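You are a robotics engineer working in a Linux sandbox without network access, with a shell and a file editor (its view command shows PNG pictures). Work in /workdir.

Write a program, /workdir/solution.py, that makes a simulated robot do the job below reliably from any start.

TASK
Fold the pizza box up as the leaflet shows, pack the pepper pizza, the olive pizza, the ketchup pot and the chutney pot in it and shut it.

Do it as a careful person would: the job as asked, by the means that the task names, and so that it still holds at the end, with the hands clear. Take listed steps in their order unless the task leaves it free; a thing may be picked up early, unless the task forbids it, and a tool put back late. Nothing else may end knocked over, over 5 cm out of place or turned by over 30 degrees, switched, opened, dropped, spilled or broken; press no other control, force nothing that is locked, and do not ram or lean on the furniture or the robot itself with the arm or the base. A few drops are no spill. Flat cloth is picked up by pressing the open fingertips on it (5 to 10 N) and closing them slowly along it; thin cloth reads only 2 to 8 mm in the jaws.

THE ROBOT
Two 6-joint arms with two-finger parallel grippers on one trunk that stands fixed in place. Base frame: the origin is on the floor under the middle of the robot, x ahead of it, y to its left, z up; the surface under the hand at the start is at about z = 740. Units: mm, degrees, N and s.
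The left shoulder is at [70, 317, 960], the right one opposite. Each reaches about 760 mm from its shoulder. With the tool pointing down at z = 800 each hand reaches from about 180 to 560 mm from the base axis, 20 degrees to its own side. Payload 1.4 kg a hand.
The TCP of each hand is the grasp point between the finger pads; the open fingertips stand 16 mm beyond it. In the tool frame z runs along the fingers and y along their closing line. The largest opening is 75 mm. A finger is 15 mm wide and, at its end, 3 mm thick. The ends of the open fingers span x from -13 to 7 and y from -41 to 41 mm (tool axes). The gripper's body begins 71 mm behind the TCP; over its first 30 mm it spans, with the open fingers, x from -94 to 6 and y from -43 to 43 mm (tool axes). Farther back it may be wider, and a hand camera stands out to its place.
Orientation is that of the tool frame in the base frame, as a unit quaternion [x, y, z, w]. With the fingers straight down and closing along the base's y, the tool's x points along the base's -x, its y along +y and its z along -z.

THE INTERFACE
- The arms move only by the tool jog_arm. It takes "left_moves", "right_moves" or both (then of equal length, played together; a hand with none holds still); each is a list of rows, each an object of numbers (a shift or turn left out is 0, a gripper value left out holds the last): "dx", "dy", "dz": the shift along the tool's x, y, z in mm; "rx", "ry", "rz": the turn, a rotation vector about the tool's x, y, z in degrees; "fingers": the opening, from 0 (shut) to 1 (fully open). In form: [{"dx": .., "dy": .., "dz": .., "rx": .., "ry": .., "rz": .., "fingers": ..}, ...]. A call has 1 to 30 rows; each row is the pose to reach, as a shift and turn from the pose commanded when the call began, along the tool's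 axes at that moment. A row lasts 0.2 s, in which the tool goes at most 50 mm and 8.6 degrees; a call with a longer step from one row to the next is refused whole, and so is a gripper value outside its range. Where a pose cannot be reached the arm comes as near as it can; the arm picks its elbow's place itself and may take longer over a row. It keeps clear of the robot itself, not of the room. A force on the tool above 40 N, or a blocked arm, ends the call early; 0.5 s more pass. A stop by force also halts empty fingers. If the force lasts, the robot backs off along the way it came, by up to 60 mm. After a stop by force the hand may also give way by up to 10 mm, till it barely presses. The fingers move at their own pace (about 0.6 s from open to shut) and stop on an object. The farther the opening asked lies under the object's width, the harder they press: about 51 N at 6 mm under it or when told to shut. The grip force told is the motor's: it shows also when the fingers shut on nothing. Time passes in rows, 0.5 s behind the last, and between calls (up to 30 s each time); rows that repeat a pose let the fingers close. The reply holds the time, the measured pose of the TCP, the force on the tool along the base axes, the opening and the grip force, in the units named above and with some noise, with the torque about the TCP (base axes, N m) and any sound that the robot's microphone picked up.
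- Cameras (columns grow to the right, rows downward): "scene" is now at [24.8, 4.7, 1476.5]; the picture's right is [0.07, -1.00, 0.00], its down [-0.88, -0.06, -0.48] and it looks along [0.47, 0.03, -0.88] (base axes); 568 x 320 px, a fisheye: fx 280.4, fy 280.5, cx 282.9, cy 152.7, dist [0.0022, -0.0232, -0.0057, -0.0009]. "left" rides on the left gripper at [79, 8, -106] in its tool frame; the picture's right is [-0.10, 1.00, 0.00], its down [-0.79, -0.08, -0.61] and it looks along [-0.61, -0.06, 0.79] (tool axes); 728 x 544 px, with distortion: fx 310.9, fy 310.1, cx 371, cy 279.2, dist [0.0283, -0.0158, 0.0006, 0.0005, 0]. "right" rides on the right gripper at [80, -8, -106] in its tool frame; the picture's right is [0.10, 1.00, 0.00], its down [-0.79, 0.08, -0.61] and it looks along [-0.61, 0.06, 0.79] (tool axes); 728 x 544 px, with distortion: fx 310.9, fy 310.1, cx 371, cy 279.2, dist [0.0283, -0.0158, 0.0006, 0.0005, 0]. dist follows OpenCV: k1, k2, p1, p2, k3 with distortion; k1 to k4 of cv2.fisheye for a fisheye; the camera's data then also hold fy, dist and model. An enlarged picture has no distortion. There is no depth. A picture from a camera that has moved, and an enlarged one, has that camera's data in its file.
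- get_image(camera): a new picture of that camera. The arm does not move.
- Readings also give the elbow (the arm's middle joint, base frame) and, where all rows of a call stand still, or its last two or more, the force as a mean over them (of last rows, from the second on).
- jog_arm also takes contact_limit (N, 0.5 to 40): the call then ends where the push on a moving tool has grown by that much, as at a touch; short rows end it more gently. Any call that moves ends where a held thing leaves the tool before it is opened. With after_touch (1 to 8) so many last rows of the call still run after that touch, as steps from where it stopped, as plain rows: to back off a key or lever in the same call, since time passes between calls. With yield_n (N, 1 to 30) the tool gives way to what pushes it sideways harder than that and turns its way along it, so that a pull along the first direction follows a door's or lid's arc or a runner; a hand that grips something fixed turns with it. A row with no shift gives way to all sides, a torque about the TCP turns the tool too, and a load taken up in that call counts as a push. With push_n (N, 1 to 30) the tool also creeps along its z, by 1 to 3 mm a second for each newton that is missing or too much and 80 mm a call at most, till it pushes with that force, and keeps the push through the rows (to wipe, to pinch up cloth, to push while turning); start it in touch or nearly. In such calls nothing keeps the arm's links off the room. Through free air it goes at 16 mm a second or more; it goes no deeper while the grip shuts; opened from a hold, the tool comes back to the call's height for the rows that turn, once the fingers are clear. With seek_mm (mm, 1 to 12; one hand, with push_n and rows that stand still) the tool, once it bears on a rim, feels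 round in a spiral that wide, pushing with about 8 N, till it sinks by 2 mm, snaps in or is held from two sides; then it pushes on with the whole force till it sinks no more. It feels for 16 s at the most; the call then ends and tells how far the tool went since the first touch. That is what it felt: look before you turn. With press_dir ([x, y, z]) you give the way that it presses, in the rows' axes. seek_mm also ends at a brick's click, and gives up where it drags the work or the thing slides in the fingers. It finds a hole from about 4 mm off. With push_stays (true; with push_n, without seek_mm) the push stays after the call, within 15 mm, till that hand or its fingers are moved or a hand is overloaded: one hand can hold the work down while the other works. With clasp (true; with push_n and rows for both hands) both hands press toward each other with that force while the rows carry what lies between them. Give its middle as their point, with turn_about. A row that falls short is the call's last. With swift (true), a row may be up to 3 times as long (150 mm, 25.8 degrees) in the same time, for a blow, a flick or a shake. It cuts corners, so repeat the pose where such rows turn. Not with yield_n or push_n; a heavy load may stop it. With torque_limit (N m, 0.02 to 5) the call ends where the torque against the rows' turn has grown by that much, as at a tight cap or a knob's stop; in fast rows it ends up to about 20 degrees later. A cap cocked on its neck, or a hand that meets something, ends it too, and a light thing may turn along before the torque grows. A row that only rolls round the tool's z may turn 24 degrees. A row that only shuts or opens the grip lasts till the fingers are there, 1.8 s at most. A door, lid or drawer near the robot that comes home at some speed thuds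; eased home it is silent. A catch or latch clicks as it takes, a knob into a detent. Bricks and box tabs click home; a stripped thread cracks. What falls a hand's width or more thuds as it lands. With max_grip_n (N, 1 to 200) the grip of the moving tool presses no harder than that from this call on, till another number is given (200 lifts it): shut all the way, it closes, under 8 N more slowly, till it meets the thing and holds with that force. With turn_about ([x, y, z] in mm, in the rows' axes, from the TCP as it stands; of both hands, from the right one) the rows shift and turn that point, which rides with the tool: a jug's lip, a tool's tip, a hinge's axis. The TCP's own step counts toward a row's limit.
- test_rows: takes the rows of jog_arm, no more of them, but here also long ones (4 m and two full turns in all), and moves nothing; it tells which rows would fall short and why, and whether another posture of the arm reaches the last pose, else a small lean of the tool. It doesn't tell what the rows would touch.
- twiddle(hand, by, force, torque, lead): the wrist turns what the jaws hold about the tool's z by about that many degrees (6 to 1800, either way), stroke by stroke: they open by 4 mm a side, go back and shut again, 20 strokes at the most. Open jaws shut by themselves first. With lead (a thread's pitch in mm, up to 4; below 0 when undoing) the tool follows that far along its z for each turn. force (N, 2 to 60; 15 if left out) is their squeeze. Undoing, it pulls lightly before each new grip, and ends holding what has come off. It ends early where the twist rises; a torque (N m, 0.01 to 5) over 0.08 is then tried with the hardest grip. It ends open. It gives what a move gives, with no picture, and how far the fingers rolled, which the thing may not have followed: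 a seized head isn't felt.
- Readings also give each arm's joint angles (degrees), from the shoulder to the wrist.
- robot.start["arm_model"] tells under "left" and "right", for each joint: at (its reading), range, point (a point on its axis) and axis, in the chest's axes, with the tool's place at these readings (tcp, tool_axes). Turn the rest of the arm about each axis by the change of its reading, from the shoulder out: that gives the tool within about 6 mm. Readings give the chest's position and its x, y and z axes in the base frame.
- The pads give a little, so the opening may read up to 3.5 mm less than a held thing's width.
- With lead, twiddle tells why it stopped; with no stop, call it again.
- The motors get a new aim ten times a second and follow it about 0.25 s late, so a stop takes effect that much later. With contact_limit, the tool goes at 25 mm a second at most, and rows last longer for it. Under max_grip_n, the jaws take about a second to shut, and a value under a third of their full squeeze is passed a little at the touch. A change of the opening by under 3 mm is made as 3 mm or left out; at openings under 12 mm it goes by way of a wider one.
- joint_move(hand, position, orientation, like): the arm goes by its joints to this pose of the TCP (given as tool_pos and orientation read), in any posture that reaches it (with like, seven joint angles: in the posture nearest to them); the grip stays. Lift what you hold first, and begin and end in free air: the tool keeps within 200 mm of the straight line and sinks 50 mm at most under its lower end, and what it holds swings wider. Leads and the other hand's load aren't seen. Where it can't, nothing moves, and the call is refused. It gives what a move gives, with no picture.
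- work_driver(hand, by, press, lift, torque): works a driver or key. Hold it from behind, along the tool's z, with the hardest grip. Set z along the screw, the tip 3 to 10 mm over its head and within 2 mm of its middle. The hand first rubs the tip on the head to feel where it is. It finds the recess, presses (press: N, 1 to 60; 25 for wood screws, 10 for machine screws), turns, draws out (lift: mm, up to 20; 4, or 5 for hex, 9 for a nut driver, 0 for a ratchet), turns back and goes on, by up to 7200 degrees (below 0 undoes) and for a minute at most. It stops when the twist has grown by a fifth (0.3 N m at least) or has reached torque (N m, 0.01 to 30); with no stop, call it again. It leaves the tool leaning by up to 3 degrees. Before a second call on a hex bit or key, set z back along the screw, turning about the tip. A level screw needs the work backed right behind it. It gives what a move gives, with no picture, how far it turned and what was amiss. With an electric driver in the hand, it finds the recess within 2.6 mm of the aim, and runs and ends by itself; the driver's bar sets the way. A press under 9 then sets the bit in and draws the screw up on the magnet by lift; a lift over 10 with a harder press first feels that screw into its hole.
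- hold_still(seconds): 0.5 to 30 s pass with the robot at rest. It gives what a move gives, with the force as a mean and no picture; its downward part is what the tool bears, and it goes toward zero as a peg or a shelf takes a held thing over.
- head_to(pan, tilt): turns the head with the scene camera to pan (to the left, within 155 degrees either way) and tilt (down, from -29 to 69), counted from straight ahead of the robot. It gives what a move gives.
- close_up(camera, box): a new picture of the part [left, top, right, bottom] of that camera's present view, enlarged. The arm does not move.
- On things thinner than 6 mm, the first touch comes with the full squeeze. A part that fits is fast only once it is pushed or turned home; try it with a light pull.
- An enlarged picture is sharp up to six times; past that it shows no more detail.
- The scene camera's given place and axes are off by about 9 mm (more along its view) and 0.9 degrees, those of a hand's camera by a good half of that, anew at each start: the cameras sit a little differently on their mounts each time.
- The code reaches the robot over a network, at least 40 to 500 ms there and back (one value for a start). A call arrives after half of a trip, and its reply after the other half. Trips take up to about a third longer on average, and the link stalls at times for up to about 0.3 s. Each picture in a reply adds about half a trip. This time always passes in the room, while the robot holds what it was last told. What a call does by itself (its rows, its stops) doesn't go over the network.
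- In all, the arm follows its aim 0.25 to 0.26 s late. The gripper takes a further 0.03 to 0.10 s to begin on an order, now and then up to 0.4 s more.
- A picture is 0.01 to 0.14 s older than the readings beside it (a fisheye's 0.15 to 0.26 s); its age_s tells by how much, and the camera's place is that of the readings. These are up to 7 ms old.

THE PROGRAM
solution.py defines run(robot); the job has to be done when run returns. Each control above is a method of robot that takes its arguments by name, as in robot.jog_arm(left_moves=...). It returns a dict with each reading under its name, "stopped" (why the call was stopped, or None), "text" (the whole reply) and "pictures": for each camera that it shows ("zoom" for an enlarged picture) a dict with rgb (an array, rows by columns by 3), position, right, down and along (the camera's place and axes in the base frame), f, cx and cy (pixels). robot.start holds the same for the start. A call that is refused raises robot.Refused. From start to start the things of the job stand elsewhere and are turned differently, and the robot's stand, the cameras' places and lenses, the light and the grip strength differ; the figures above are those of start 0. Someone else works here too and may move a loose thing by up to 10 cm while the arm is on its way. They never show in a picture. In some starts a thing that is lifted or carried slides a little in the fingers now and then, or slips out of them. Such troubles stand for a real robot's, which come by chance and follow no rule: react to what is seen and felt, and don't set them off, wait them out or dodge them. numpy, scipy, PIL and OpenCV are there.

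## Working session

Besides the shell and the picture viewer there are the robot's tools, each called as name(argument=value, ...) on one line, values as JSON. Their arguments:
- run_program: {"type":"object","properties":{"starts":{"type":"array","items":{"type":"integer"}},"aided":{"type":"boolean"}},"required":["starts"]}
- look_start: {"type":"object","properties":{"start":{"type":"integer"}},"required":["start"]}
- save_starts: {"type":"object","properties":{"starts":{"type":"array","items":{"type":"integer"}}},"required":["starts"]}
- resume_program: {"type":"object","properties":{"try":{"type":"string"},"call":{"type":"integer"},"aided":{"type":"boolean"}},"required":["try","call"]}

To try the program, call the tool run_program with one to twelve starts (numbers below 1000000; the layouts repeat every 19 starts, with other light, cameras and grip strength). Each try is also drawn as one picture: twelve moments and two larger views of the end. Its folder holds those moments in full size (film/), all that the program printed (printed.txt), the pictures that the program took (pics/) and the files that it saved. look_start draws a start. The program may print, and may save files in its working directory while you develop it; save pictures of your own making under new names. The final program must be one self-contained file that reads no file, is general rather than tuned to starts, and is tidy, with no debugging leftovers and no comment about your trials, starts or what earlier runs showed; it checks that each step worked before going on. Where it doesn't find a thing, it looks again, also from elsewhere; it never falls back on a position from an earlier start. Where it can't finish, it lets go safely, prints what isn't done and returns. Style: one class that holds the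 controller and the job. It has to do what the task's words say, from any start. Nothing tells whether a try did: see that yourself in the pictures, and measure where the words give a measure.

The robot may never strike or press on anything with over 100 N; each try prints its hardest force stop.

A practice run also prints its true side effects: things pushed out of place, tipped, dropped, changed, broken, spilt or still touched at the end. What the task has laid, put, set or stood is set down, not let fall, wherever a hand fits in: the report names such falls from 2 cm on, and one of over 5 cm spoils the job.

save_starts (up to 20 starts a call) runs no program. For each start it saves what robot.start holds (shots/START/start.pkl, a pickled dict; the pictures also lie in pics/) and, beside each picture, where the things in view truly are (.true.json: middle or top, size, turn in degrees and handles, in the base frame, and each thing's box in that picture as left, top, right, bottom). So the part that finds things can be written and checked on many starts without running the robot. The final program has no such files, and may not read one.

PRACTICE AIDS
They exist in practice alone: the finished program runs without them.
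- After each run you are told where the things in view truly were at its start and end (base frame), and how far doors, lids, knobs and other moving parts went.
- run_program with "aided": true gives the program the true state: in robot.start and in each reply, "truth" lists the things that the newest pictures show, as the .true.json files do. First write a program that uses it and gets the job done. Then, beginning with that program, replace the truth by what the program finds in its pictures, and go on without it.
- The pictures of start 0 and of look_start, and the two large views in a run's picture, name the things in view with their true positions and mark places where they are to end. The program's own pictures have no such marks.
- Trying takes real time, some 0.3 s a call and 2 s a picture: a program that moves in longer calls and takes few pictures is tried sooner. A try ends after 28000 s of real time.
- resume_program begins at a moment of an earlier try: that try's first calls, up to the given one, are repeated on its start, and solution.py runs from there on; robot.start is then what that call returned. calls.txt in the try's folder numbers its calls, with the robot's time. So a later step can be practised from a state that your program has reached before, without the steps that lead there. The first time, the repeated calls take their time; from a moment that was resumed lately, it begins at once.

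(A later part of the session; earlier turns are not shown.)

View /workdir/tmp/t.png

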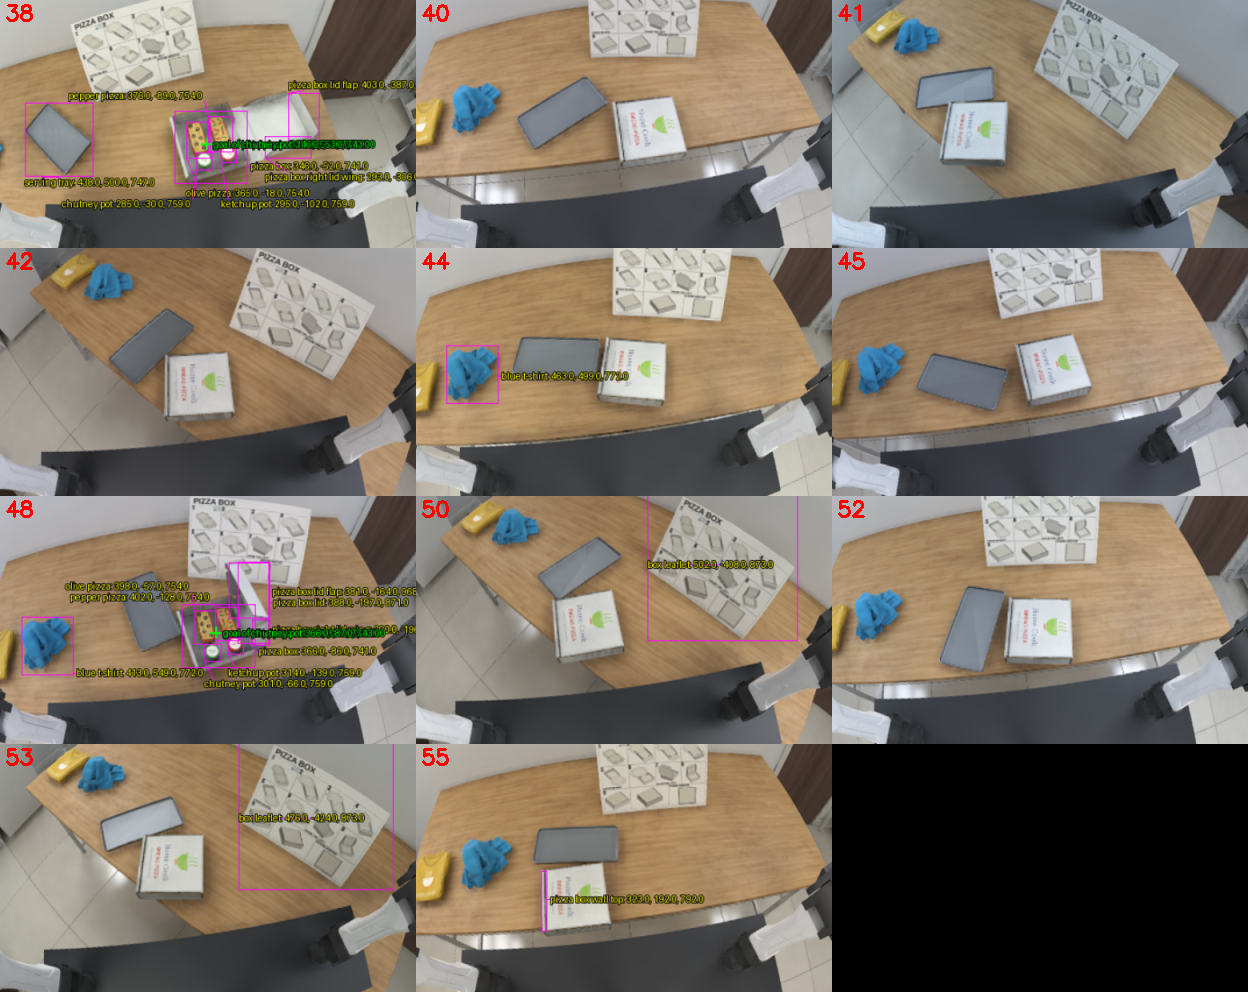

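```bash
cd /workdir; ls; wc -l src/*.py; cat src/a_head.py
```

```text
__pycache__
dev
mk.sh
pics
runs
shots
solution.py
src
src_ctx10
src_ctx11
src_ctx12
src_ctx13
src_ctx13a
src_ctx14
src_ctx15
src_ctx8
src_ctx9
start0
tmp
   179 src/a_head.py
   326 src/b_arm.py
    98 src/c1_pictures.py
   148 src/c2_survey.py
   143 src/c3_calibrate.py
    99 src/c4_box.py
    90 src/d_plan.py
   198 src/e_fold.py
   178 src/f_straddle.py
   121 src/g_slide.py
   206 src/h_pack.py
   181 src/i_shut.py
   366 src/j_job.py
    46 src/x_dev.py
  2379 total
"""Folds a pizza box from its flat blank, packs two pizzas and two pots into it and shuts it.

Lengths are mm and angles degrees. The box frame has its origin on the table under the middle of the
base, x toward the box's right side, y toward its lid and z up.
"""
import collections
import itertools
import re

import cv2
import numpy as np
from scipy.ndimage import grey_erosion, map_coordinates
from scipy.optimize import least_squares
from scipy.spatial.transform import Rotation

HANDS = ('left', 'right')
OTHER = {'left': 'right', 'right': 'left'}
TABLE = 740.0
X, Y, Z = np.eye(3)

# The arms: six joints each, the left one mirrored.
MIRROR = {'left': -1, 'right': 1}
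JOINT_MIN = np.array([-148.0, -88, 24, -88, 2, -118])
JOINT_MAX = np.array([173.0, 118, 175, 88, 178, 118])
STIFFNESS = np.array([300.0, 380, 300, 13, 14, 11])  # N m / rad
UPPER_ARM, FOREARM, WRIST, ELBOW_BEND = 264.0, 252.3, 73.8, 13.77
WRIST_TO_TCP = np.array([44.0, 0, 166.5])
OPEN, TIP = 75.0, 16.0
PARKED = np.array([-75.0, 0, 95, 85, 90, 0])
PLATFORM = np.array([[-120.0, -395, 797], [167, 395, 885]])
# Balls that fill a finger (x, y beyond its pad, z, radius) and the rest of the hand (x, y, z, radius).
FINGER_BALLS = np.array([[0, 3, 0, 4], [-18, 3, 0, 4], [-2, 7, -19, 8], [-36, 7, -19, 8], [-8, 14, -44, 14],
                         [-40, 14, -44, 14], [-72, 14, -44, 14], [-15, 16, -66, 20], [-72, 16, -66, 20.0]])
HAND_BALLS = np.array([[-44, 0, -88, 45], [-44, 0, -125, 38], [-44, 0, -166, 42], [82, 0, -115, 26],
                       [42, 0, -125, 16], [5, 0, -130, 16.0]])
LINK_RADII = np.array([46.0, 40, 42, 38, 38, 40, 48, 52, 45, 45])
# The further room that each ball needs between the two arms.
ARM_MARGINS = np.r_[np.zeros(2 * len(FINGER_BALLS) + len(HAND_BALLS)), 0, 0, 10, 10, 10, 10, 20, 25, 28, 28]


def mirrored(outline):
    return [(-x, y) for x, y in outline[::-1]]


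def symmetric(half):
    return half + mirrored(half)


# The blank. Each panel: its parent, a point on its crease, the axis it folds about, its outline.
PANELS = {
    'base': (None, None, None, symmetric([(101.6, -96.6), (101.6, 96.6)])),
    'front wall': ('base', (0, -96.6), -X, symmetric([(102.4, -146.6), (102.4, -96.6)])),
    'wall top': ('front wall', (0, -146.6), -X, symmetric([(98, -153.3), (98, -146.6)])),
    'inner wall': ('wall top', (0, -153.3), -X, symmetric(
        [(37.6, -199.3), (40.7, -202.6), (71.2, -202.6), (73.7, -199.3), (94.9, -199.3), (97.7, -153.3)])),
    'back wall': ('base', (0, 96.6), X, symmetric([(101.5, 96.6), (101.5, 146.7)])),
    'lid': ('back wall', (0, 146.7), X, symmetric([(97.1, 146.7), (97.1, 329.5)])),
    'flap': ('lid', (0, 329.5), X, symmetric([(92, 329.5), (80.3, 371.4)])),
}
SIDES = {'right': 1, 'left': -1}
for _side, _sign in SIDES.items():
    _flip = list if _sign > 0 else mirrored
    PANELS.update({
        f'{_side} side': ('base', (_sign * 101.6, 0), -_sign * Y, _flip(
            [(101.6, -93.1), (151.5, -93.1), (151.5, 93.1), (101.6, 93.1)])),
        f'{_side} front ear': (f'{_side} side', (0, -93.1), -X, _flip(
            [(104.8, -93.1), (104.8, -151.8), (138.3, -151.8), (148.8, -133), (148.8, -93.1)])),
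        f'{_side} back ear': (f'{_side} side', (0, 93.1), X, _flip(
            [(105, 93.1), (149.2, 93.1), (149.2, 130), (139.3, 149.5), (105, 149.5)])),
        f'{_side} wing': ('lid', (_sign * 97.1, 0), -_sign * Y, _flip(
            [(97.1, 153), (104.8, 154.2), (112.9, 159.3), (122, 168.8), (131.2, 182), (139.3, 198.3),
             (139.3, 306), (97.1, 322.8)])),
    })
SLOT = [(37.2, -92), (74.5, -92), (74.5, -87), (37.2, -87)]
CARD = 3.0
# How far each kind of panel is overbent, the angle at which it should then rest, and the least that will do.
BENDS = {'side': (157, 90, 86), 'flap': (116, 54, 42), 'wing': (170, 94, 92)}
# The angles that the front wall holds once its tabs are in their slots.
LOCKED = {'front wall': 90, 'wall top': 84, 'inner wall': 96, 'left front ear': 90, 'right front ear': 90, 'left side': 90, 'right side': 90}
# The steepest tilt of a hand that stands on the card.
TILT = 38.0
# What goes into the box, and where; the tray that it comes on.
PLACES = {'pepper pizza': (-24, 42), 'olive pizza': (-24, -30), 'ketchup pot': (59, 42), 'chutney pot': (59, -30)}
SIZES = {'pizza': (114, 52, 22), 'pot': (46, 46, 32), 'tray': (150, 300, 14)}
FLOOR = 4.0
TRIES = 7
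# The least likeness by which a pizza or a pot is known in a picture.
LIKENESS = 0.3
LEANS = range(-30, 31, 10)
# The room that the folded box takes with its lid laid back.
OPEN_BOX = np.array([[-104.0, -99, 0], [104, 360, 53]])
# What has to lie on the table.
BORNE = np.array([[-50, -50, 0], [50, -50, 0], [-50, 100, 0], [50, 100, 0], [0, 300, 0.0]])


def vec(*values):
    return np.array(values, float)


def unit(v):
    return v / (np.linalg.norm(v, axis=-1, keepdims=True) + 1e-12)


def turn(vector):
    """Rotation matrices of rotation vectors in degrees."""
    v = np.radians(np.asarray(vector, float))
    return Rotation.from_rotvec(v.reshape(-1, 3)).as_matrix().reshape(v.shape + (3,))


def turn_vector(matrix):
    return np.degrees(Rotation.from_matrix(matrix.reshape(-1, 3, 3)).as_rotvec()).reshape(matrix.shape[:-1])


def about(axis, angle):
    """Rotation matrices about the axis number 0, 1 or 2."""
    a = np.radians(angle)
    m = np.zeros(np.shape(a) + (3, 3))
    i, j = (axis + 1) % 3, (axis + 2) % 3
    m[..., axis, axis] = 1
    m[..., i, i] = m[..., j, j] = np.cos(a)
    m[..., j, i] = np.sin(a)
    m[..., i, j] = -m[..., j, i]
    return m


def apply(matrix, v):
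    return (matrix @ np.asarray(v, float)[..., None])[..., 0]


def cos_sin(angle):
    return np.cos(np.radians(angle)), np.sin(np.radians(angle))


def inside(outline, points):
    a = np.asarray(outline, float)
    b = np.roll(a, -1, 0)
    x, y = points[..., :1], points[..., 1:2]
    crossing = a[:, 0] + (y - a[:, 1]) * (b[:, 0] - a[:, 0]) / (b[:, 1] - a[:, 1] + 1e-12)
    return (((a[:, 1] > y) != (b[:, 1] > y)) & (x < crossing)).sum(-1) % 2 == 1


def box_distance(points, low, high):
    """Signed distance from an upright box."""
    d = np.maximum(low - points, points - high)
    return np.linalg.norm(np.maximum(d, 0), axis=-1) + np.minimum(d.max(-1), 0)


class Trouble(Exception):
    """A step did not work out."""


class PizzaBoxJob:
    """The controller of both arms and the job."""

    def __init__(self, robot):
        self.robot = robot
        self.reading = robot.start
        self.aim = {hand: self.read_pose(hand) for hand in HANDS}
        self.heard = ''
        self.adrift = {hand: True for hand in HANDS}
        self.opening = {hand: OPEN for hand in HANDS}
        self.offsets = {camera: np.zeros(6) for camera in HANDS + ('scene',)}
        self.trim = {hand: np.zeros(6) for hand in HANDS}
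        self.mounts = {camera: np.zeros(6) for camera in HANDS + ('scene',)}
        self.random = np.random.default_rng(0)
        self.palette = {}
        self.overview = self.table = self.box = None
        self.angles = {name: 0.0 for name in PANELS if name != 'base'}
        self.doubts = {name: 0.0 for name in self.angles}
        self.locked, self.home, self.undone = False, None, ['find the blank']
        self.sides = list(SIDES)
        self.tries = collections.Counter()
        self.shunned = []
        self.obstacles = {}
        self.things = {}
        self.borders = self.border_points()
        self.rim = [column[self.borders[3] == 0] for column in self.borders[:3]]
        self.outlines = [np.vstack([np.linspace(a, b, 1 + int(np.linalg.norm(a - b) / 40), endpoint=False) for a, b in zip(outline, np.roll(outline, -1, 0))])
                         for outline in (np.array(panel[3]) for panel in PANELS.values())]
```

```bash
cd /workdir; cat src/j_job.py src/i_shut.py
```

```text
    # ---------------------------------------------------------------- keeping track

    def set_box(self, pose):
        """Notes a new place of the box, and of what is in it."""
        packed = {name: self.relative(place, self.box) for name, place in self.things.items() if name not in self.loose_things()}
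        self.box = pose[:3]
        self.things.update({name: self.absolute(place, self.box) for name, place in packed.items()})

    def expect(self, doubt, **angles):
        """Notes at what angles a stroke should have left some creases, and how unsure that is."""
        for key, angle in angles.items():
            self.angles[key.replace('_', ' ')], self.doubts[key.replace('_', ' ')] = angle, doubt

    def expect_between(self, name, low, high):
        self.expect((high - low) / 4, **{name: (low + high) / 2})

    def search_box(self, view, doubt, slack):
        """Fits the box to a view with all creases in some doubt, first widely and then near the best place."""
        known, doubts = self.box, {name: max(value, slack * (name not in LOCKED or not self.locked)) for name, value in self.doubts.items()}
        self.box = self.fit_box(view, doubts, doubt)[0][:3]
        fit = self.fit_box(view, doubts)
        self.box = known
        return fit

    def box_fits(self):
        """Fits of the box to ever wider searches, at last from a hand."""
        points = self.in_room(self.shape_points(self.angles))
        for margin, doubt in ((45, 30), (150, 100)):
            view = self.picture('scene', np.vstack([points + margin * shift for shift in (X + Y, -X - Y, X - Y + Z)]))
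            if margin < 100:
                yield self.fit_box(view, self.doubts)
            yield self.search_box(view, doubt, doubt / 12)
        yield self.search_box(self.look_from_above(self.box), 100, 25)

    def look(self):
        """Parks the arms and sees where the box stands and how far it is folded."""
        self.park(*HANDS)
        fits = []
        for fit in self.box_fits():
            fits.append(fit)
            pose, angles, score = max(fits, key=lambda fit: fit[2])
            if score > 78 - 7 * len(fits):
                break
        else:
            raise Trouble('the box is not to be seen')
        self.angles = angles
        self.set_box(pose)
        self.doubts = {name: min(doubt, 2) for name, doubt in self.doubts.items()}
        if self.angles['right wing'] > 80 and self.angles['back wall'] < 30:
            self.look_at_things()

    def look_from_above(self, place):
        """A picture of a place on the table from the hand that gets the best view of it."""
        count, views = 2000, []
        axes = turn(self.random.uniform(-45, 45, (count, 3)) * [1, 1, 0]) @ about(2, self.random.uniform(-180, 180, count)) @ np.diag([-1.0, 1, -1])
        away = self.random.uniform(260, 460, count)
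        places = vec(*place[:2], TABLE) - apply(axes, vec(80, 0, -106) + away[:, None] * vec(-0.4, 0, 0.92))
        for hand in HANDS:
            q = self.solve(hand, places, axes)
            free = (self.joint_margin(hand, q) > 8) & (self.clearance(hand, q, OPEN) > 60) & (places[:, 2] > TABLE + 130)
            views += [(far - 500 * (tool @ vec(0.4, 0, -0.92))[2], hand, posture) for far, tool, posture in zip(away[free], axes[free], q[free])]
        if not views:
            raise Trouble('no hand can look there')
        _, hand, posture = min(views, key=lambda view: view[0])
        self.travel(hand, np.r_[posture, OPEN], rest=2)
        view = self.picture(hand)
        self.park(hand)
        return view

    def glance(self, way):
        """Sees the box from the hand that is about to work on it."""
        view = self.picture(way['hand'])
        pose, angles, score = self.fit_box(view, self.doubts)
        if score < 62:
            pose, angles, score = max((pose, angles, score + 4), self.fit_box(view, self.doubts, 35), key=lambda fit: fit[2])
        if score < 48 or (abs(pose[:3] - self.box) > [35, 35, 14]).any():
            raise Trouble('the box is not as it was')
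        self.angles.update({name: angles[name] for name, doubt in self.doubts.items() if doubt > 3})
        self.set_box(pose)
        way['frame'] = pose

    def thing_views(self):
        """Ever wider views for the pizzas and the pots, at last from a hand: each with the middle and reach of the search."""
        def around(pose, reach):
            return self.picture('scene', self.grid(pose, reach + 30, reach + 30, 20).reshape(-1, 3)), pose, reach

        tray = self.things['tray']
        view = around(tray, 190)[0]
        pose, score = self.find_tray(view, tray, 120)
        if score < 0.1:
            pose, _ = self.find_tray(self.picture('scene'), tray, 400)
        self.things['tray'] = np.r_[pose[:2], tray[2] + (pose[2] - tray[2] + 90) % 180 - 90]
        yield [(view, pose, 190), around(self.box, 120)]
        yield [around(middle[:2] + shift, 150) for middle in (pose, self.box) for shift in itertools.product((-140, 140), repeat=2)]
        for middle in (pose, self.box):
            yield [(self.look_from_above(middle), middle, 190)]

    def look_at_things(self):
        """Finds the tray, the pizzas and the pots."""
        found = {}
        for views in self.thing_views():
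            for name in PLACES:
                if name not in found:
                    pose, score = max((self.find_thing(view, name, middle, reach, found) for view, middle, reach in views), key=lambda fit: fit[1])
                    found.update({name: pose} if score > LIKENESS else {})
            self.things.update(found)
            if len(found) == len(PLACES):
                return
        raise Trouble(f'not to be seen: {", ".join(name for name in PLACES if name not in found)}')

    # ---------------------------------------------------------------- the job

    def arrange(self, works, holds=None, shapes=()):
        """Chooses hands and postures for a step. Slides the box first where that makes the step easier."""
        for attempt in range(4):
            cost, _, way, hold = self.choose(works, holds, self.box[None], np.zeros(1))
            if attempt < 3 and (self.table_room(self.in_room(BORNE)).min() < 0 or any(self.box_room(self.box, shape) < 4 for shape in shapes)):
                cost = np.inf
            if cost < 1.5 + attempt or attempt == 3:
                break
            least, place, _, _ = self.choose(works, holds, *self.placements(*shapes))
            self.note('place', cost, least, place)
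            if least >= cost - 0.2 or abs(place - self.box).max() < 1:
                break
            self.slide(place)
            self.look()
        if way is None:
            raise Trouble('no hand can get at it')
        self.note('plan', cost, way, hold)
        return way, hold

    def approach(self, way):
        """Brings a hand over its work and looks from there."""
        place = way['tcp'][0] + way['axes'][0] @ vec(0, way['finger'] * way['opening'] / 2, TIP)
        self.travel(way['hand'], self.stroke(way, place), rest=2)
        self.glance(way)

    def let_go(self):
        """Opens the hands a little and lifts them off their work, setting them more upright on the way.
        Later plans shun the postures in which that was needed."""
        for hand in HANDS:
            if abs(self.aimed_joints(hand) - PARKED).max() > 8:
                self.shunned.append((hand, self.joints(hand)))
                self.trim[hand], tip, axes = np.zeros(6), self.fingertip(hand), self.pose(hand)[1]
                righting = 30 * np.cross(axes[:, 2], -Z)
                opening = min(self.reading[hand + '_grip_width'] + 14, OPEN)
                for heights in ((0,), (0, 0, 0), (15, 40, 70)):
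                    points = [self.waypoint(hand, tip + height * Z, turn(righting * height / 70) @ axes, opening) for height in heights]
                    self.play({hand: self.rows_through(hand, points, 20)}, max_grip_n=200)
                    self.anchor(hand)

    def bend(self, name, enough=None):
        """Overbends a panel, stroke by stroke, till it stays up. Its first strokes are short ones."""
        most, enough = BENDS[name.split()[-1]][0], enough or BENDS[name.split()[-1]][1]
        way, _ = self.arrange(self.straddle_options(name))
        self.doubts[name] = max(self.doubts[name], 10)
        self.approach(way)
        start, last_strokes, reached = self.box, 2, 0
        for dip in (0.2, 0.2, 0.8, 0.2, -0.4, 0.2, 1.3, 0.2, 0.8, 0.2):
            before = self.angles[name]
            last_strokes -= before > max(enough - 12, 30)
            if before >= enough or last_strokes < 0 or np.linalg.norm(self.box - start) > 25:
                break
            goal = most if before > 31 or before > 24 and reached > 69 else 52 + 0.8 * before
            self.expect_between(name, before - 8, 0.6 * goal + 4)
            reached = self.straddle(way, before, goal, dip)
            self.expect_between(name, before - 8, max(0.6 * reached + 4, before + 4) + 6 * (reached > 140))
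            for ear in self.angles:
                if PANELS[ear][0] == name and reached > 140:
                    self.expect_between(ear, -50, 4)
            self.glance(way)
        self.doubts[name] = 4
        self.move({way['hand']: [self.stroke(way, self.felt(way) + 45 * Z, axes=way['axes'][2])]}, 20)

    def side_options(self, name):
        inward = self.crease_of(name)[1][0]
        spots = [(x * inward, y, cost) for x, cost in ((-15, 0), (15, 0), (40, 0.5)) for y in (-62, 0, 62)]
        return self.swing_options(name), self.hold_options(spots, self.angles)

    def fold_side(self, name):
        """Starts a side with one hand. Then one hand holds the base down and the other overbends the side."""
        if self.angles[name] < 12:
            self.bend(name, 14)
            if self.angles[name] < 12:
                return
            self.park(*HANDS)
        try:
            way, hold = self.arrange(*self.side_options(name))
        except Trouble:
            if self.angles[name] > 55:
                raise
            return self.bend(name, 60)
        self.doubts[name] = max(self.doubts[name], 10)
        self.approach(hold)
        self.press(hold, 4 * way['push'])
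        self.approach(way)
        start = self.angles[name]
        self.expect_between(name, start - 8, 102)
        for ear in self.angles:
            if PANELS[ear][0] == name:
                self.expect_between(ear, -55, 4)
        self.swing_side(way, start, BENDS['side'][0])
        self.glance(way)
        self.doubts[name] = 4
        self.let_up(hold)

    def turn_ear(self, ear):
        spots = [(x, y, 0) for x in (-55, 0, 55) for y in (-55, 0, 60)]
        way, hold = self.arrange(self.ear_options(ear), self.hold_options(spots, self.angles))
        self.approach(hold)
        self.press(hold)
        self.doubts[ear] = max(self.doubts[ear], 12)
        self.approach(way)
        self.fold_ear(way, ear)
        self.let_up(hold)

    def roll_front(self):
        standing = self.angles['front wall'] > 84
        spots = [(x, y, cost) for x in (-55, 0, 55) for y, cost in ((25, 0), (48, 0.1), (68, 0.9))]
        way, hold = self.arrange(self.front_options(), self.hold_options(spots, self.angles))
        self.approach(hold)
        self.press(hold, 6 * Y)
        self.approach(way)
        for push in (14, 18, 11, 16, None):
            if self.angles['front wall'] > 20:
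                break
            if push is None:
                raise Trouble('the front wall stays flat')
            self.lift_front(way, push)
            self.glance(way)
        self.heard = ''
        self.fold_inner_wall(way)
        self.seat_tabs(way)
        self.locked = 'click' in self.heard or standing and self.tries['lock the front wall'] > 2
        if self.locked:
            self.expect(0, **LOCKED)
        self.let_up(hold)

    def is_packed(self, name):
        """Whether a thing lies near its place in the box, clear of the ways of the wings, the flap and the back wall."""
        x, y, angle = self.relative(self.things[name], self.box)
        half = vec(*SIZES[name.split()[-1]][:2]) / 2
        if name.endswith('pizza'):
            half = abs(about(2, angle)[:2, :2]) @ (half - 5) + 5
        return np.hypot(x - PLACES[name][0], y - PLACES[name][1]) < 18 and abs(x) + half[0] < 89 and -72 < y - half[1] and y + half[1] < 89

    def pack(self, name):
        """Puts a thing into the box, after bringing the box and the tray within one hand's reach."""
        for attempt in range(3):
            cost, way, goal = self.plan_carry(name)
            if cost < 1.5 + attempt or attempt == 2:
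                break
            least, box, tray = self.plan_packing([other for other in PLACES if not self.is_packed(other)])
            self.note('packing', cost, least, box, tray)
            if not np.isfinite(least) or abs(np.r_[box - self.box, tray - self.things['tray']]).max() < 1:
                break
            if abs(box - self.box).max() > 1:
                self.slide(box)
                self.look()
            if abs(tray - self.things['tray']).max() > 1:
                self.draw_tray(tray)
            self.look()
        if not np.isfinite(cost):
            raise Trouble('no hand can get at it')
        self.note('plan', cost, way)
        self.carry(name, way, goal)

    def tray_is_home(self):
        return (abs(self.things['tray'] - self.home) < [22, 22, 12]).all()

    def raise_back(self):
        shapes = [{**self.angles, 'lid': angle} for angle in (15, 30, 50, 75)]
        way, hold = self.arrange(self.shut_options(), self.wall_options(), shapes)
        self.approach(hold)
        self.hold_wall(hold)
        self.approach(way)
        self.raise_lid(way, hold)

    def shut(self):
        way, post = self.arrange(self.tuck_options(), self.post_options(), [self.angles])
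        self.doubts.update({'back wall': 6, 'lid': 6})
        self.approach(way)
        self.shut_lid(way, post)
        self.expect(20, back_wall=80)
        self.expect(30, lid=90, flap=85)

    def press_lid(self):
        """Presses the tucked lid down on the walls."""
        spots = [self.on_panel('lid', (x, 290, 0)) for x in (-40, 0, 40)]
        options = [self.option(about(2, roll) @ self.tool_axes(Y, 0, lean), [spot + 60 * Z, spot], 0, cost=(lean / 40) ** 2 + abs(spot[0]) / 80, spot=spot)
                   for spot, roll, lean in itertools.product(spots, range(0, 360, 45), (-25, 0, 25))]
        way, _ = self.arrange(options)
        self.approach(way)
        hand, spot = way['hand'], way['spot']
        self.settle(hand, self.stroke(way, spot + 14 * Z))
        self.move({hand: [self.stroke(way, vec(*spot[:2], 53), -force * Z) for force in (0, 5, 9)]}, 4, rest=5)
        self.st('pressed', hand)
        self.move({hand: [self.stroke(way, spot + height * Z) for height in (0, 60)]}, 12)
        self.expect(8, lid=self.angles['lid'], back_wall=self.angles['back wall'])

    def get_ready(self):
        for hand in HANDS:
            q = self.aimed_joints(hand)
            self.move({hand: [np.r_[q[0], PARKED[1:5], q[5], OPEN], np.r_[PARKED, OPEN]]}, 45)
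        self.call('head_to', pan=-8, tilt=62)
        self.call('hold_still', seconds=0.5)
        self.calibrate()
        self.look_at_things()
        self.home = self.things['tray']
        places = self.placements()
        self.sides.sort(key=lambda side: self.choose(*self.side_options(f'{side} side'), *places)[0]
                        + self.choose(self.straddle_options(f'{side} side'), None, *places)[0])

    def steps(self):
        """The steps of the job in their order: what to do, whether it is done, and how to do it."""
        angles = self.angles
        raised, swing = angles['back wall'] > 30, angles['back wall'] + angles['lid']

        def bend(name, settled):
            what = f'fold the {name}'
            return what, settled or angles[name] > BENDS[name.split()[-1]][2] - 2 * max(self.tries[what] - 1, 0), self.fold_side if name.endswith('side') else self.bend, name

        def ears(end, settled):
            return [(f'turn in the {ear}', settled or angles[ear] > 72, self.turn_ear, ear) for ear in (f'left {end} ear', f'right {end} ear')]

        sides = [bend(f'{side} side', self.locked or angles[f'{side} front ear'] > 30) for side in self.sides]
        return [*sides, *ears('front', self.locked), ('lock the front wall', self.locked, self.roll_front),
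                *ears('back', raised or len(self.loose_things()) < len(self.things)), *[bend(name, raised) for name in ('flap', 'left wing', 'right wing')],
                *[(f'pack the {name}', raised or self.is_packed(name), self.pack, name) for name in PLACES],
                ('put the tray back', self.tray_is_home(), self.draw_tray, self.home),
                ('raise the back wall', raised, self.raise_back),
                ('shut the lid', swing > 160, self.shut),
                ('press the lid home', swing > 177 - 2 * self.tries['press the lid home'], self.press_lid)]

    def work(self):
        """Looks, takes the first step that isn't done and looks again, till all are done."""
        while True:
            what = 'see the box'
            try:
                self.look()
                self.checkpoint(what)
                left = [step for step in self.steps() if not step[1]]
                self.undone = [step[0] for step in left]
                if not left:
                    return
                what, _, step, *arguments = left[0]
                if self.tries[what] < TRIES:
                    step(*arguments)
            except Trouble as trouble:
                print(f'{what}: {trouble}')
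                self.let_go()
            else:
                self.shunned = []
            self.tries[what] += 1
            if self.tries[what] > TRIES:
                return

    def do_job(self):
        try:
            self.get_ready()
            self.work()
        except (Trouble, self.robot.Refused) as trouble:
            print(trouble)
            self.let_go()
        print('Not done: ' + '; '.join(self.undone) if self.undone else 'The box is folded, packed and shut.')

    # ---------------------------------------------------------------- shutting

    def lid_pose(self, way, wall, lid, reach):
        """The place of the shut fingertips and the tool's axes that push the lid so far from its crease."""
        swing = wall + lid
        back = np.interp(swing, [0, 60, 100, 130], [way['back'], 46, 46, 38])
        axes = self.tool_axes(-Y, back, way['lean'], way['flip'])
        on_face, corner = (self.on_panel('lid', (way['x'], 146.7 + s, -2), back_wall=wall, lid=lid) for s in (reach, 184))
        if swing < 62:
            return corner + (184 - reach) * self.tool_axes(-Y, back - 14)[:, 2], axes
        return on_face, axes

    def shut_options(self):
        """Ways to lift the lid by its far edge, to push the back wall upright and the lid down."""
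        path = [(0, 0, 184), (5, 35, 160), (6, 72, 125), (0, 78, 3), (90, 40, 3)]
        options = []
        for x, lean, flip, back in itertools.product((-30, 0, 30), range(-36, 37, 12), (1, -1), (44, 34)):
            way = dict(x=x, lean=lean, flip=flip, back=back)
            places, axes = zip(*[self.lid_pose(way, *stage) for stage in path])
            options.append(self.option(np.array([axes[0], *axes]), [places[0] + vec(0, 40, 70), *places], 0,
                                       cost=(lean / 45) ** 2 + abs(x) / 100 + (44 - back) / 30, foot=places[0], **way))
        return options

    def wall_options(self):
        """Ways to hold the front wall."""
        return [self.option(self.tool_axes(Y, 0, lean, flip), [(x, -93.2, 95), (x, -93.2, 20)], 34, cost=(lean / 45) ** 2 + abs(x) / 100,
                            spot=vec(x, -93.2, 20), lean=lean, flip=flip)
                for x, lean, flip in itertools.product((-30, 0, 30), range(-36, 37, 12), (1, -1))]

    def hold_wall(self, hold):
        hand, place = hold['hand'], hold['spot']
        self.settle(hand, self.stroke(hold, place + 44 * Z))
        self.settle(hand, self.stroke(hold, place), 10)
        self.move({hand: [self.stroke(hold, place, opening=0)]}, rest=5, max_grip_n=60)
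        self.st('wall held', hand)

    def brace(self, hold, place, force):
        return self.stroke(hold, place, force * Y, 0, self.tool_axes(Y, -force / 3, hold['lean'], hold['flip']))

    def raise_lid(self, way, hold):
        """Lifts a flat lid by its far edge till it stays up a little; then gets under it and down to its crease."""
        hand, flat = way['hand'], self.angles['back wall'] + self.angles['lid'] < 14
        self.expect(17, back_wall=31, lid=28)

        def push(wall, lid, reach, shift=(0, 0, 0), force=(0, 0, 0)):
            place, axes = self.lid_pose(way, wall, lid, reach)
            return self.stroke(way, place + shift, force, axes=axes)

        def go(tag, start, end, count=6, step=12, **more):
            self.move({hand: [push(*stage, **more) for stage in np.linspace(start, end, count)[1:]]}, step)
            self.show(tag, hand)

        self.settle(hand, push(0, 0, 184, (0, 40, 14)))
        self.settle(hand, push(0, 0, 184, (0, 14, 8)), 8)
        held = self.felt(hold)
        if flat:
            self.move({hand: [push(0, 0, 184, (0, 10, 2)), push(0, 0, 184, (0, 8, -2))]}, 4)
            self.show('table', hand)
            ground = (self.felt(way)[2] + 1) * Z
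            self.move({hand: [push(0, 0, 184, ground + 8 * Y)] + [push(0, 0, 184, ground, (0, -force, -2)) for force in (0, 3, 6, 9)],
                       hold['hand']: [self.brace(hold, held + force * Y, force) for force in (0, 0, 2, 4, 6)]}, 4)
            self.show('corner', hand)
            stages = (0, 0, 8), (1, 3, 7), (3, 12, 6), (5, 40, 5), (6, 68, 4)
            for first, last in zip(stages, stages[1:]):
                rows = [push(wall, lid, 184, ground, (0, -force * cos_sin(wall + lid - 12)[0], -force * cos_sin(wall + lid - 12)[1]))
                        for wall, lid, force in np.linspace(first, last, 7)[1:]]
                self.move({hand: rows, hold['hand']: [self.brace(hold, held + (last[2] - 4) * Y, last[2] - 2)]}, 10)
                self.show(f'arc {last[1]}', hand)
            self.call('hold_still', seconds=5)
            go('down', (6, 64, 186), (3, 36, 188))
            go('off', (3, 36, 188), (0, 10, 204))
        else:
            self.move({hand: [push(0, 10, 204)]})
        go('under', (0, 10, 204), (1, 12, 154), step=8)
        self.snap((0, 300, 40), 70)
        go('40', (1, 12, 154), (5, 35, 152))
        go('60', (5, 35, 152), (6, 54, 145))
        go('75', (6, 56, 145), (5, 70, 110))
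        go('low', (5, 70, 110), (0, 72, 30), 4)
        self.settle(hand, push(0, 78, 3, (0, 9, 5)), 8)
        self.move({hand: [push(0, 78, 3, (0, 7, -3)), push(0, 78, 3, (0, -1, -3))]}, 4)
        self.show('crease', hand)
        self.snap((0, 90, 60), 70)
        self.push_wall(way, hold, held)

    def push_wall(self, way, hold, held):
        hand = way['hand']
        shift = (self.felt(way) - self.lid_pose(way, 0, 78, 2)[0]) * [0, 1, 0]

        def push(wall, inward, lift):
            c, s = cos_sin(wall)
            place = vec(way['x'], 96.6 + 53.5 * c + 1.5 * s, 1.5 + (53.5 - 4 * s) * s)
            return self.stroke(way, place + shift, vec(0, -inward * c - lift * s, lift * c - inward * s), axes=self.lid_pose(way, wall, 40, 0)[1])

        self.move({hand: [push(0, force, 0) for force in (4, 8, 11)], hold['hand']: [self.brace(hold, held, force) for force in (4, 8, 11)]}, 5)
        self.show('pushed', hand)
        for part in np.array_split(np.linspace(0, 54, 18), 3):
            self.move({hand: [push(wall, 11 - wall / 14, min(2 + wall / 3, 6)) for wall in part]}, 5)
            self.show(f'wall {part[-1]:.0f}', hand)
        self.move({hand: [push(wall, 7 - (wall - 54) / 9, 6) for wall in np.linspace(57, 88, 10)]}, 5)
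        self.show('wall 90', hand)
        self.call('hold_still', seconds=10)
        self.move({hand: [push(wall, 0, 0) for wall in (75, 60, 45)] + [self.stroke(way, vec(way['x'], 200, 40) + shift, axes=self.lid_pose(way, 45, 0, 0)[1])],
                   hold['hand']: [self.stroke(hold, held, opening=0)]}, 8)
        self.move({hold['hand']: [self.stroke(hold, held + height * Z) for height in (0, 0, 0, 75)]}, 10, max_grip_n=200)
        self.show('off', hand)

    def lid_angles(self, swing):
        """How the back wall and the lid share a swing, pushed from where they rest."""
        wall, lid = self.angles['back wall'], self.angles['lid']
        wall = np.interp(swing, [min(wall + lid, 140), 143, 153], [min(wall, 85), 85, 90])
        return {'back wall': wall, 'lid': swing - wall}

    def on_lid(self, x, swing, reach):
        return self.on_panel('lid', (x, 146.7 + reach, -1), **self.lid_angles(swing))

    def tuck_options(self):
        """Ways to lower the lid with one finger and to tuck its flap in with the other."""
        rest, options = self.angles['back wall'] + self.angles['lid'], []
        for x, lean, flip, back in itertools.product((-25, 0, 25), range(-30, 31, 10), (1, -1), (16, 0, -18, -36)):
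            start = self.on_lid(x, rest, 160) + 25 * Y
            axes = [self.tool_axes(-Y, tilt, lean, flip) for tilt in (back, back, 0, -14, 10)]
            places = [start + 70 * Z, start, self.on_lid(x, 160, 155), self.on_lid(x, 172, 110), self.on_lid(x, 180, 118)]
            options.append(self.option(axes, places, OPEN, -flip, (lean / 35) ** 2 + abs(x) / 60 + (16 - back) / 45,
                                       x=x, lean=lean, flip=flip, back=back, alone=2))
        return options

    def post_options(self):
        """Ways to stand the shut fingers on the table, against the back wall."""
        return [self.option(self.tool_axes(-Y, 17, lean, flip), [(0, 135, 80), (0, 107, 0)], 0, cost=(lean / 40) ** 2,
                            spot=vec(0, 107, 0), foot=vec(0, 107, 0), lean=lean, flip=flip)
                for lean, flip in itertools.product(range(-30, 31, 10), (1, -1))]

    def shut_lid(self, way, post):
        hand, x, flare = way['hand'], way['x'], self.angles['flap']
        rest = self.angles['back wall'] + self.angles['lid']

        def tool(back):
            return self.tool_axes(-Y, back, way['lean'], way['flip'])

        def lower(swing, back, reach, shift=(0, 0, 0), down=0.0):
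            return self.stroke(way, self.on_lid(x, swing, reach) + shift, -down * Z, axes=tool(back))

        def tuck(swing, flap, back, force):
            place = self.on_panel('flap', (x, 329.5 + 28, 0), flap=flap, **self.lid_angles(swing))
            return self.stroke(dict(way, finger=way['flip']), place, force * Y, OPEN, tool(back))

        def go(tag, rows, step):
            self.move({hand: rows}, step)
            self.show(tag, hand, way['finger']); self.st('   outer', hand, -way['finger'])

        self.settle(hand, lower(rest, way['back'], 160, (0, 25, 50)))
        go('behind', [lower(rest, way['back'], 160, (0, 25, 0))], 15)
        go('120', [lower(swing, way['back'], 160) for swing in np.linspace(rest, 120, 6)], 12)
        go('145', [lower(swing, way['back'], 160, down=1) for swing in np.linspace(120, 145, 5)], 10)
        go('160', [lower(*stage, down=1.5) for stage in np.linspace((145, way['back'], 160), (160, 0, 155), 5)], 8)
        self.snap((0, -30, 70), 60)
        self.expect(3, back_wall=88)
        self.expect(25, lid=70)
        self.expect(10, flap=flare)
        self.glance(way)
        if self.angles['lid'] < 52 or self.reading[hand + '_gripper_force'] > 8:
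            self.expect(25, back_wall=50, lid=40)
            raise Trouble('the lid has not come down freely')
        spot = post['spot'] + x * X
        self.travel(post['hand'], self.stroke(post, spot + vec(0, 28, 80)))
        self.peek(post['hand'])
        self.settle(post['hand'], self.stroke(post, spot + vec(0, 14, 14)))
        self.press(dict(post, spot=spot))
        self.snap((0, -30, 70), 60)
        go('half', [tuck(*stage) for stage in np.linspace((161, flare, -1, 0), (162, 85, -4, 5), 5)], 6)
        go('in', [tuck(*stage) for stage in np.linspace((162, 85, -4, 5), (163, 110, -8, 10), 5)], 6)
        self.snap((0, -60, 70), 50)
        go('down', [tuck(*stage) for stage in np.linspace((163, 110, -8, 10), (172, 106, -14, 10), 6)], 5)
        go('eased', [tuck(*stage) for stage in np.linspace((172, 106, -14, 10), (171, 80, -10, 0), 4)], 6)
        self.snap((0, -60, 60), 50)
        go('rolled', [lower(172, back, 118, down=2) for back in (-4, 4, 10)], 6)
        go('home', [lower(swing, 10, 118, down=down) for swing, down in ((175, 4), (178, 6), (180, 8))], 4)
        go('let go', [lower(180, 10, 118, (0, 0, height)) for height in (0, 15, 70)], 12)
        self.let_up(post)
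```

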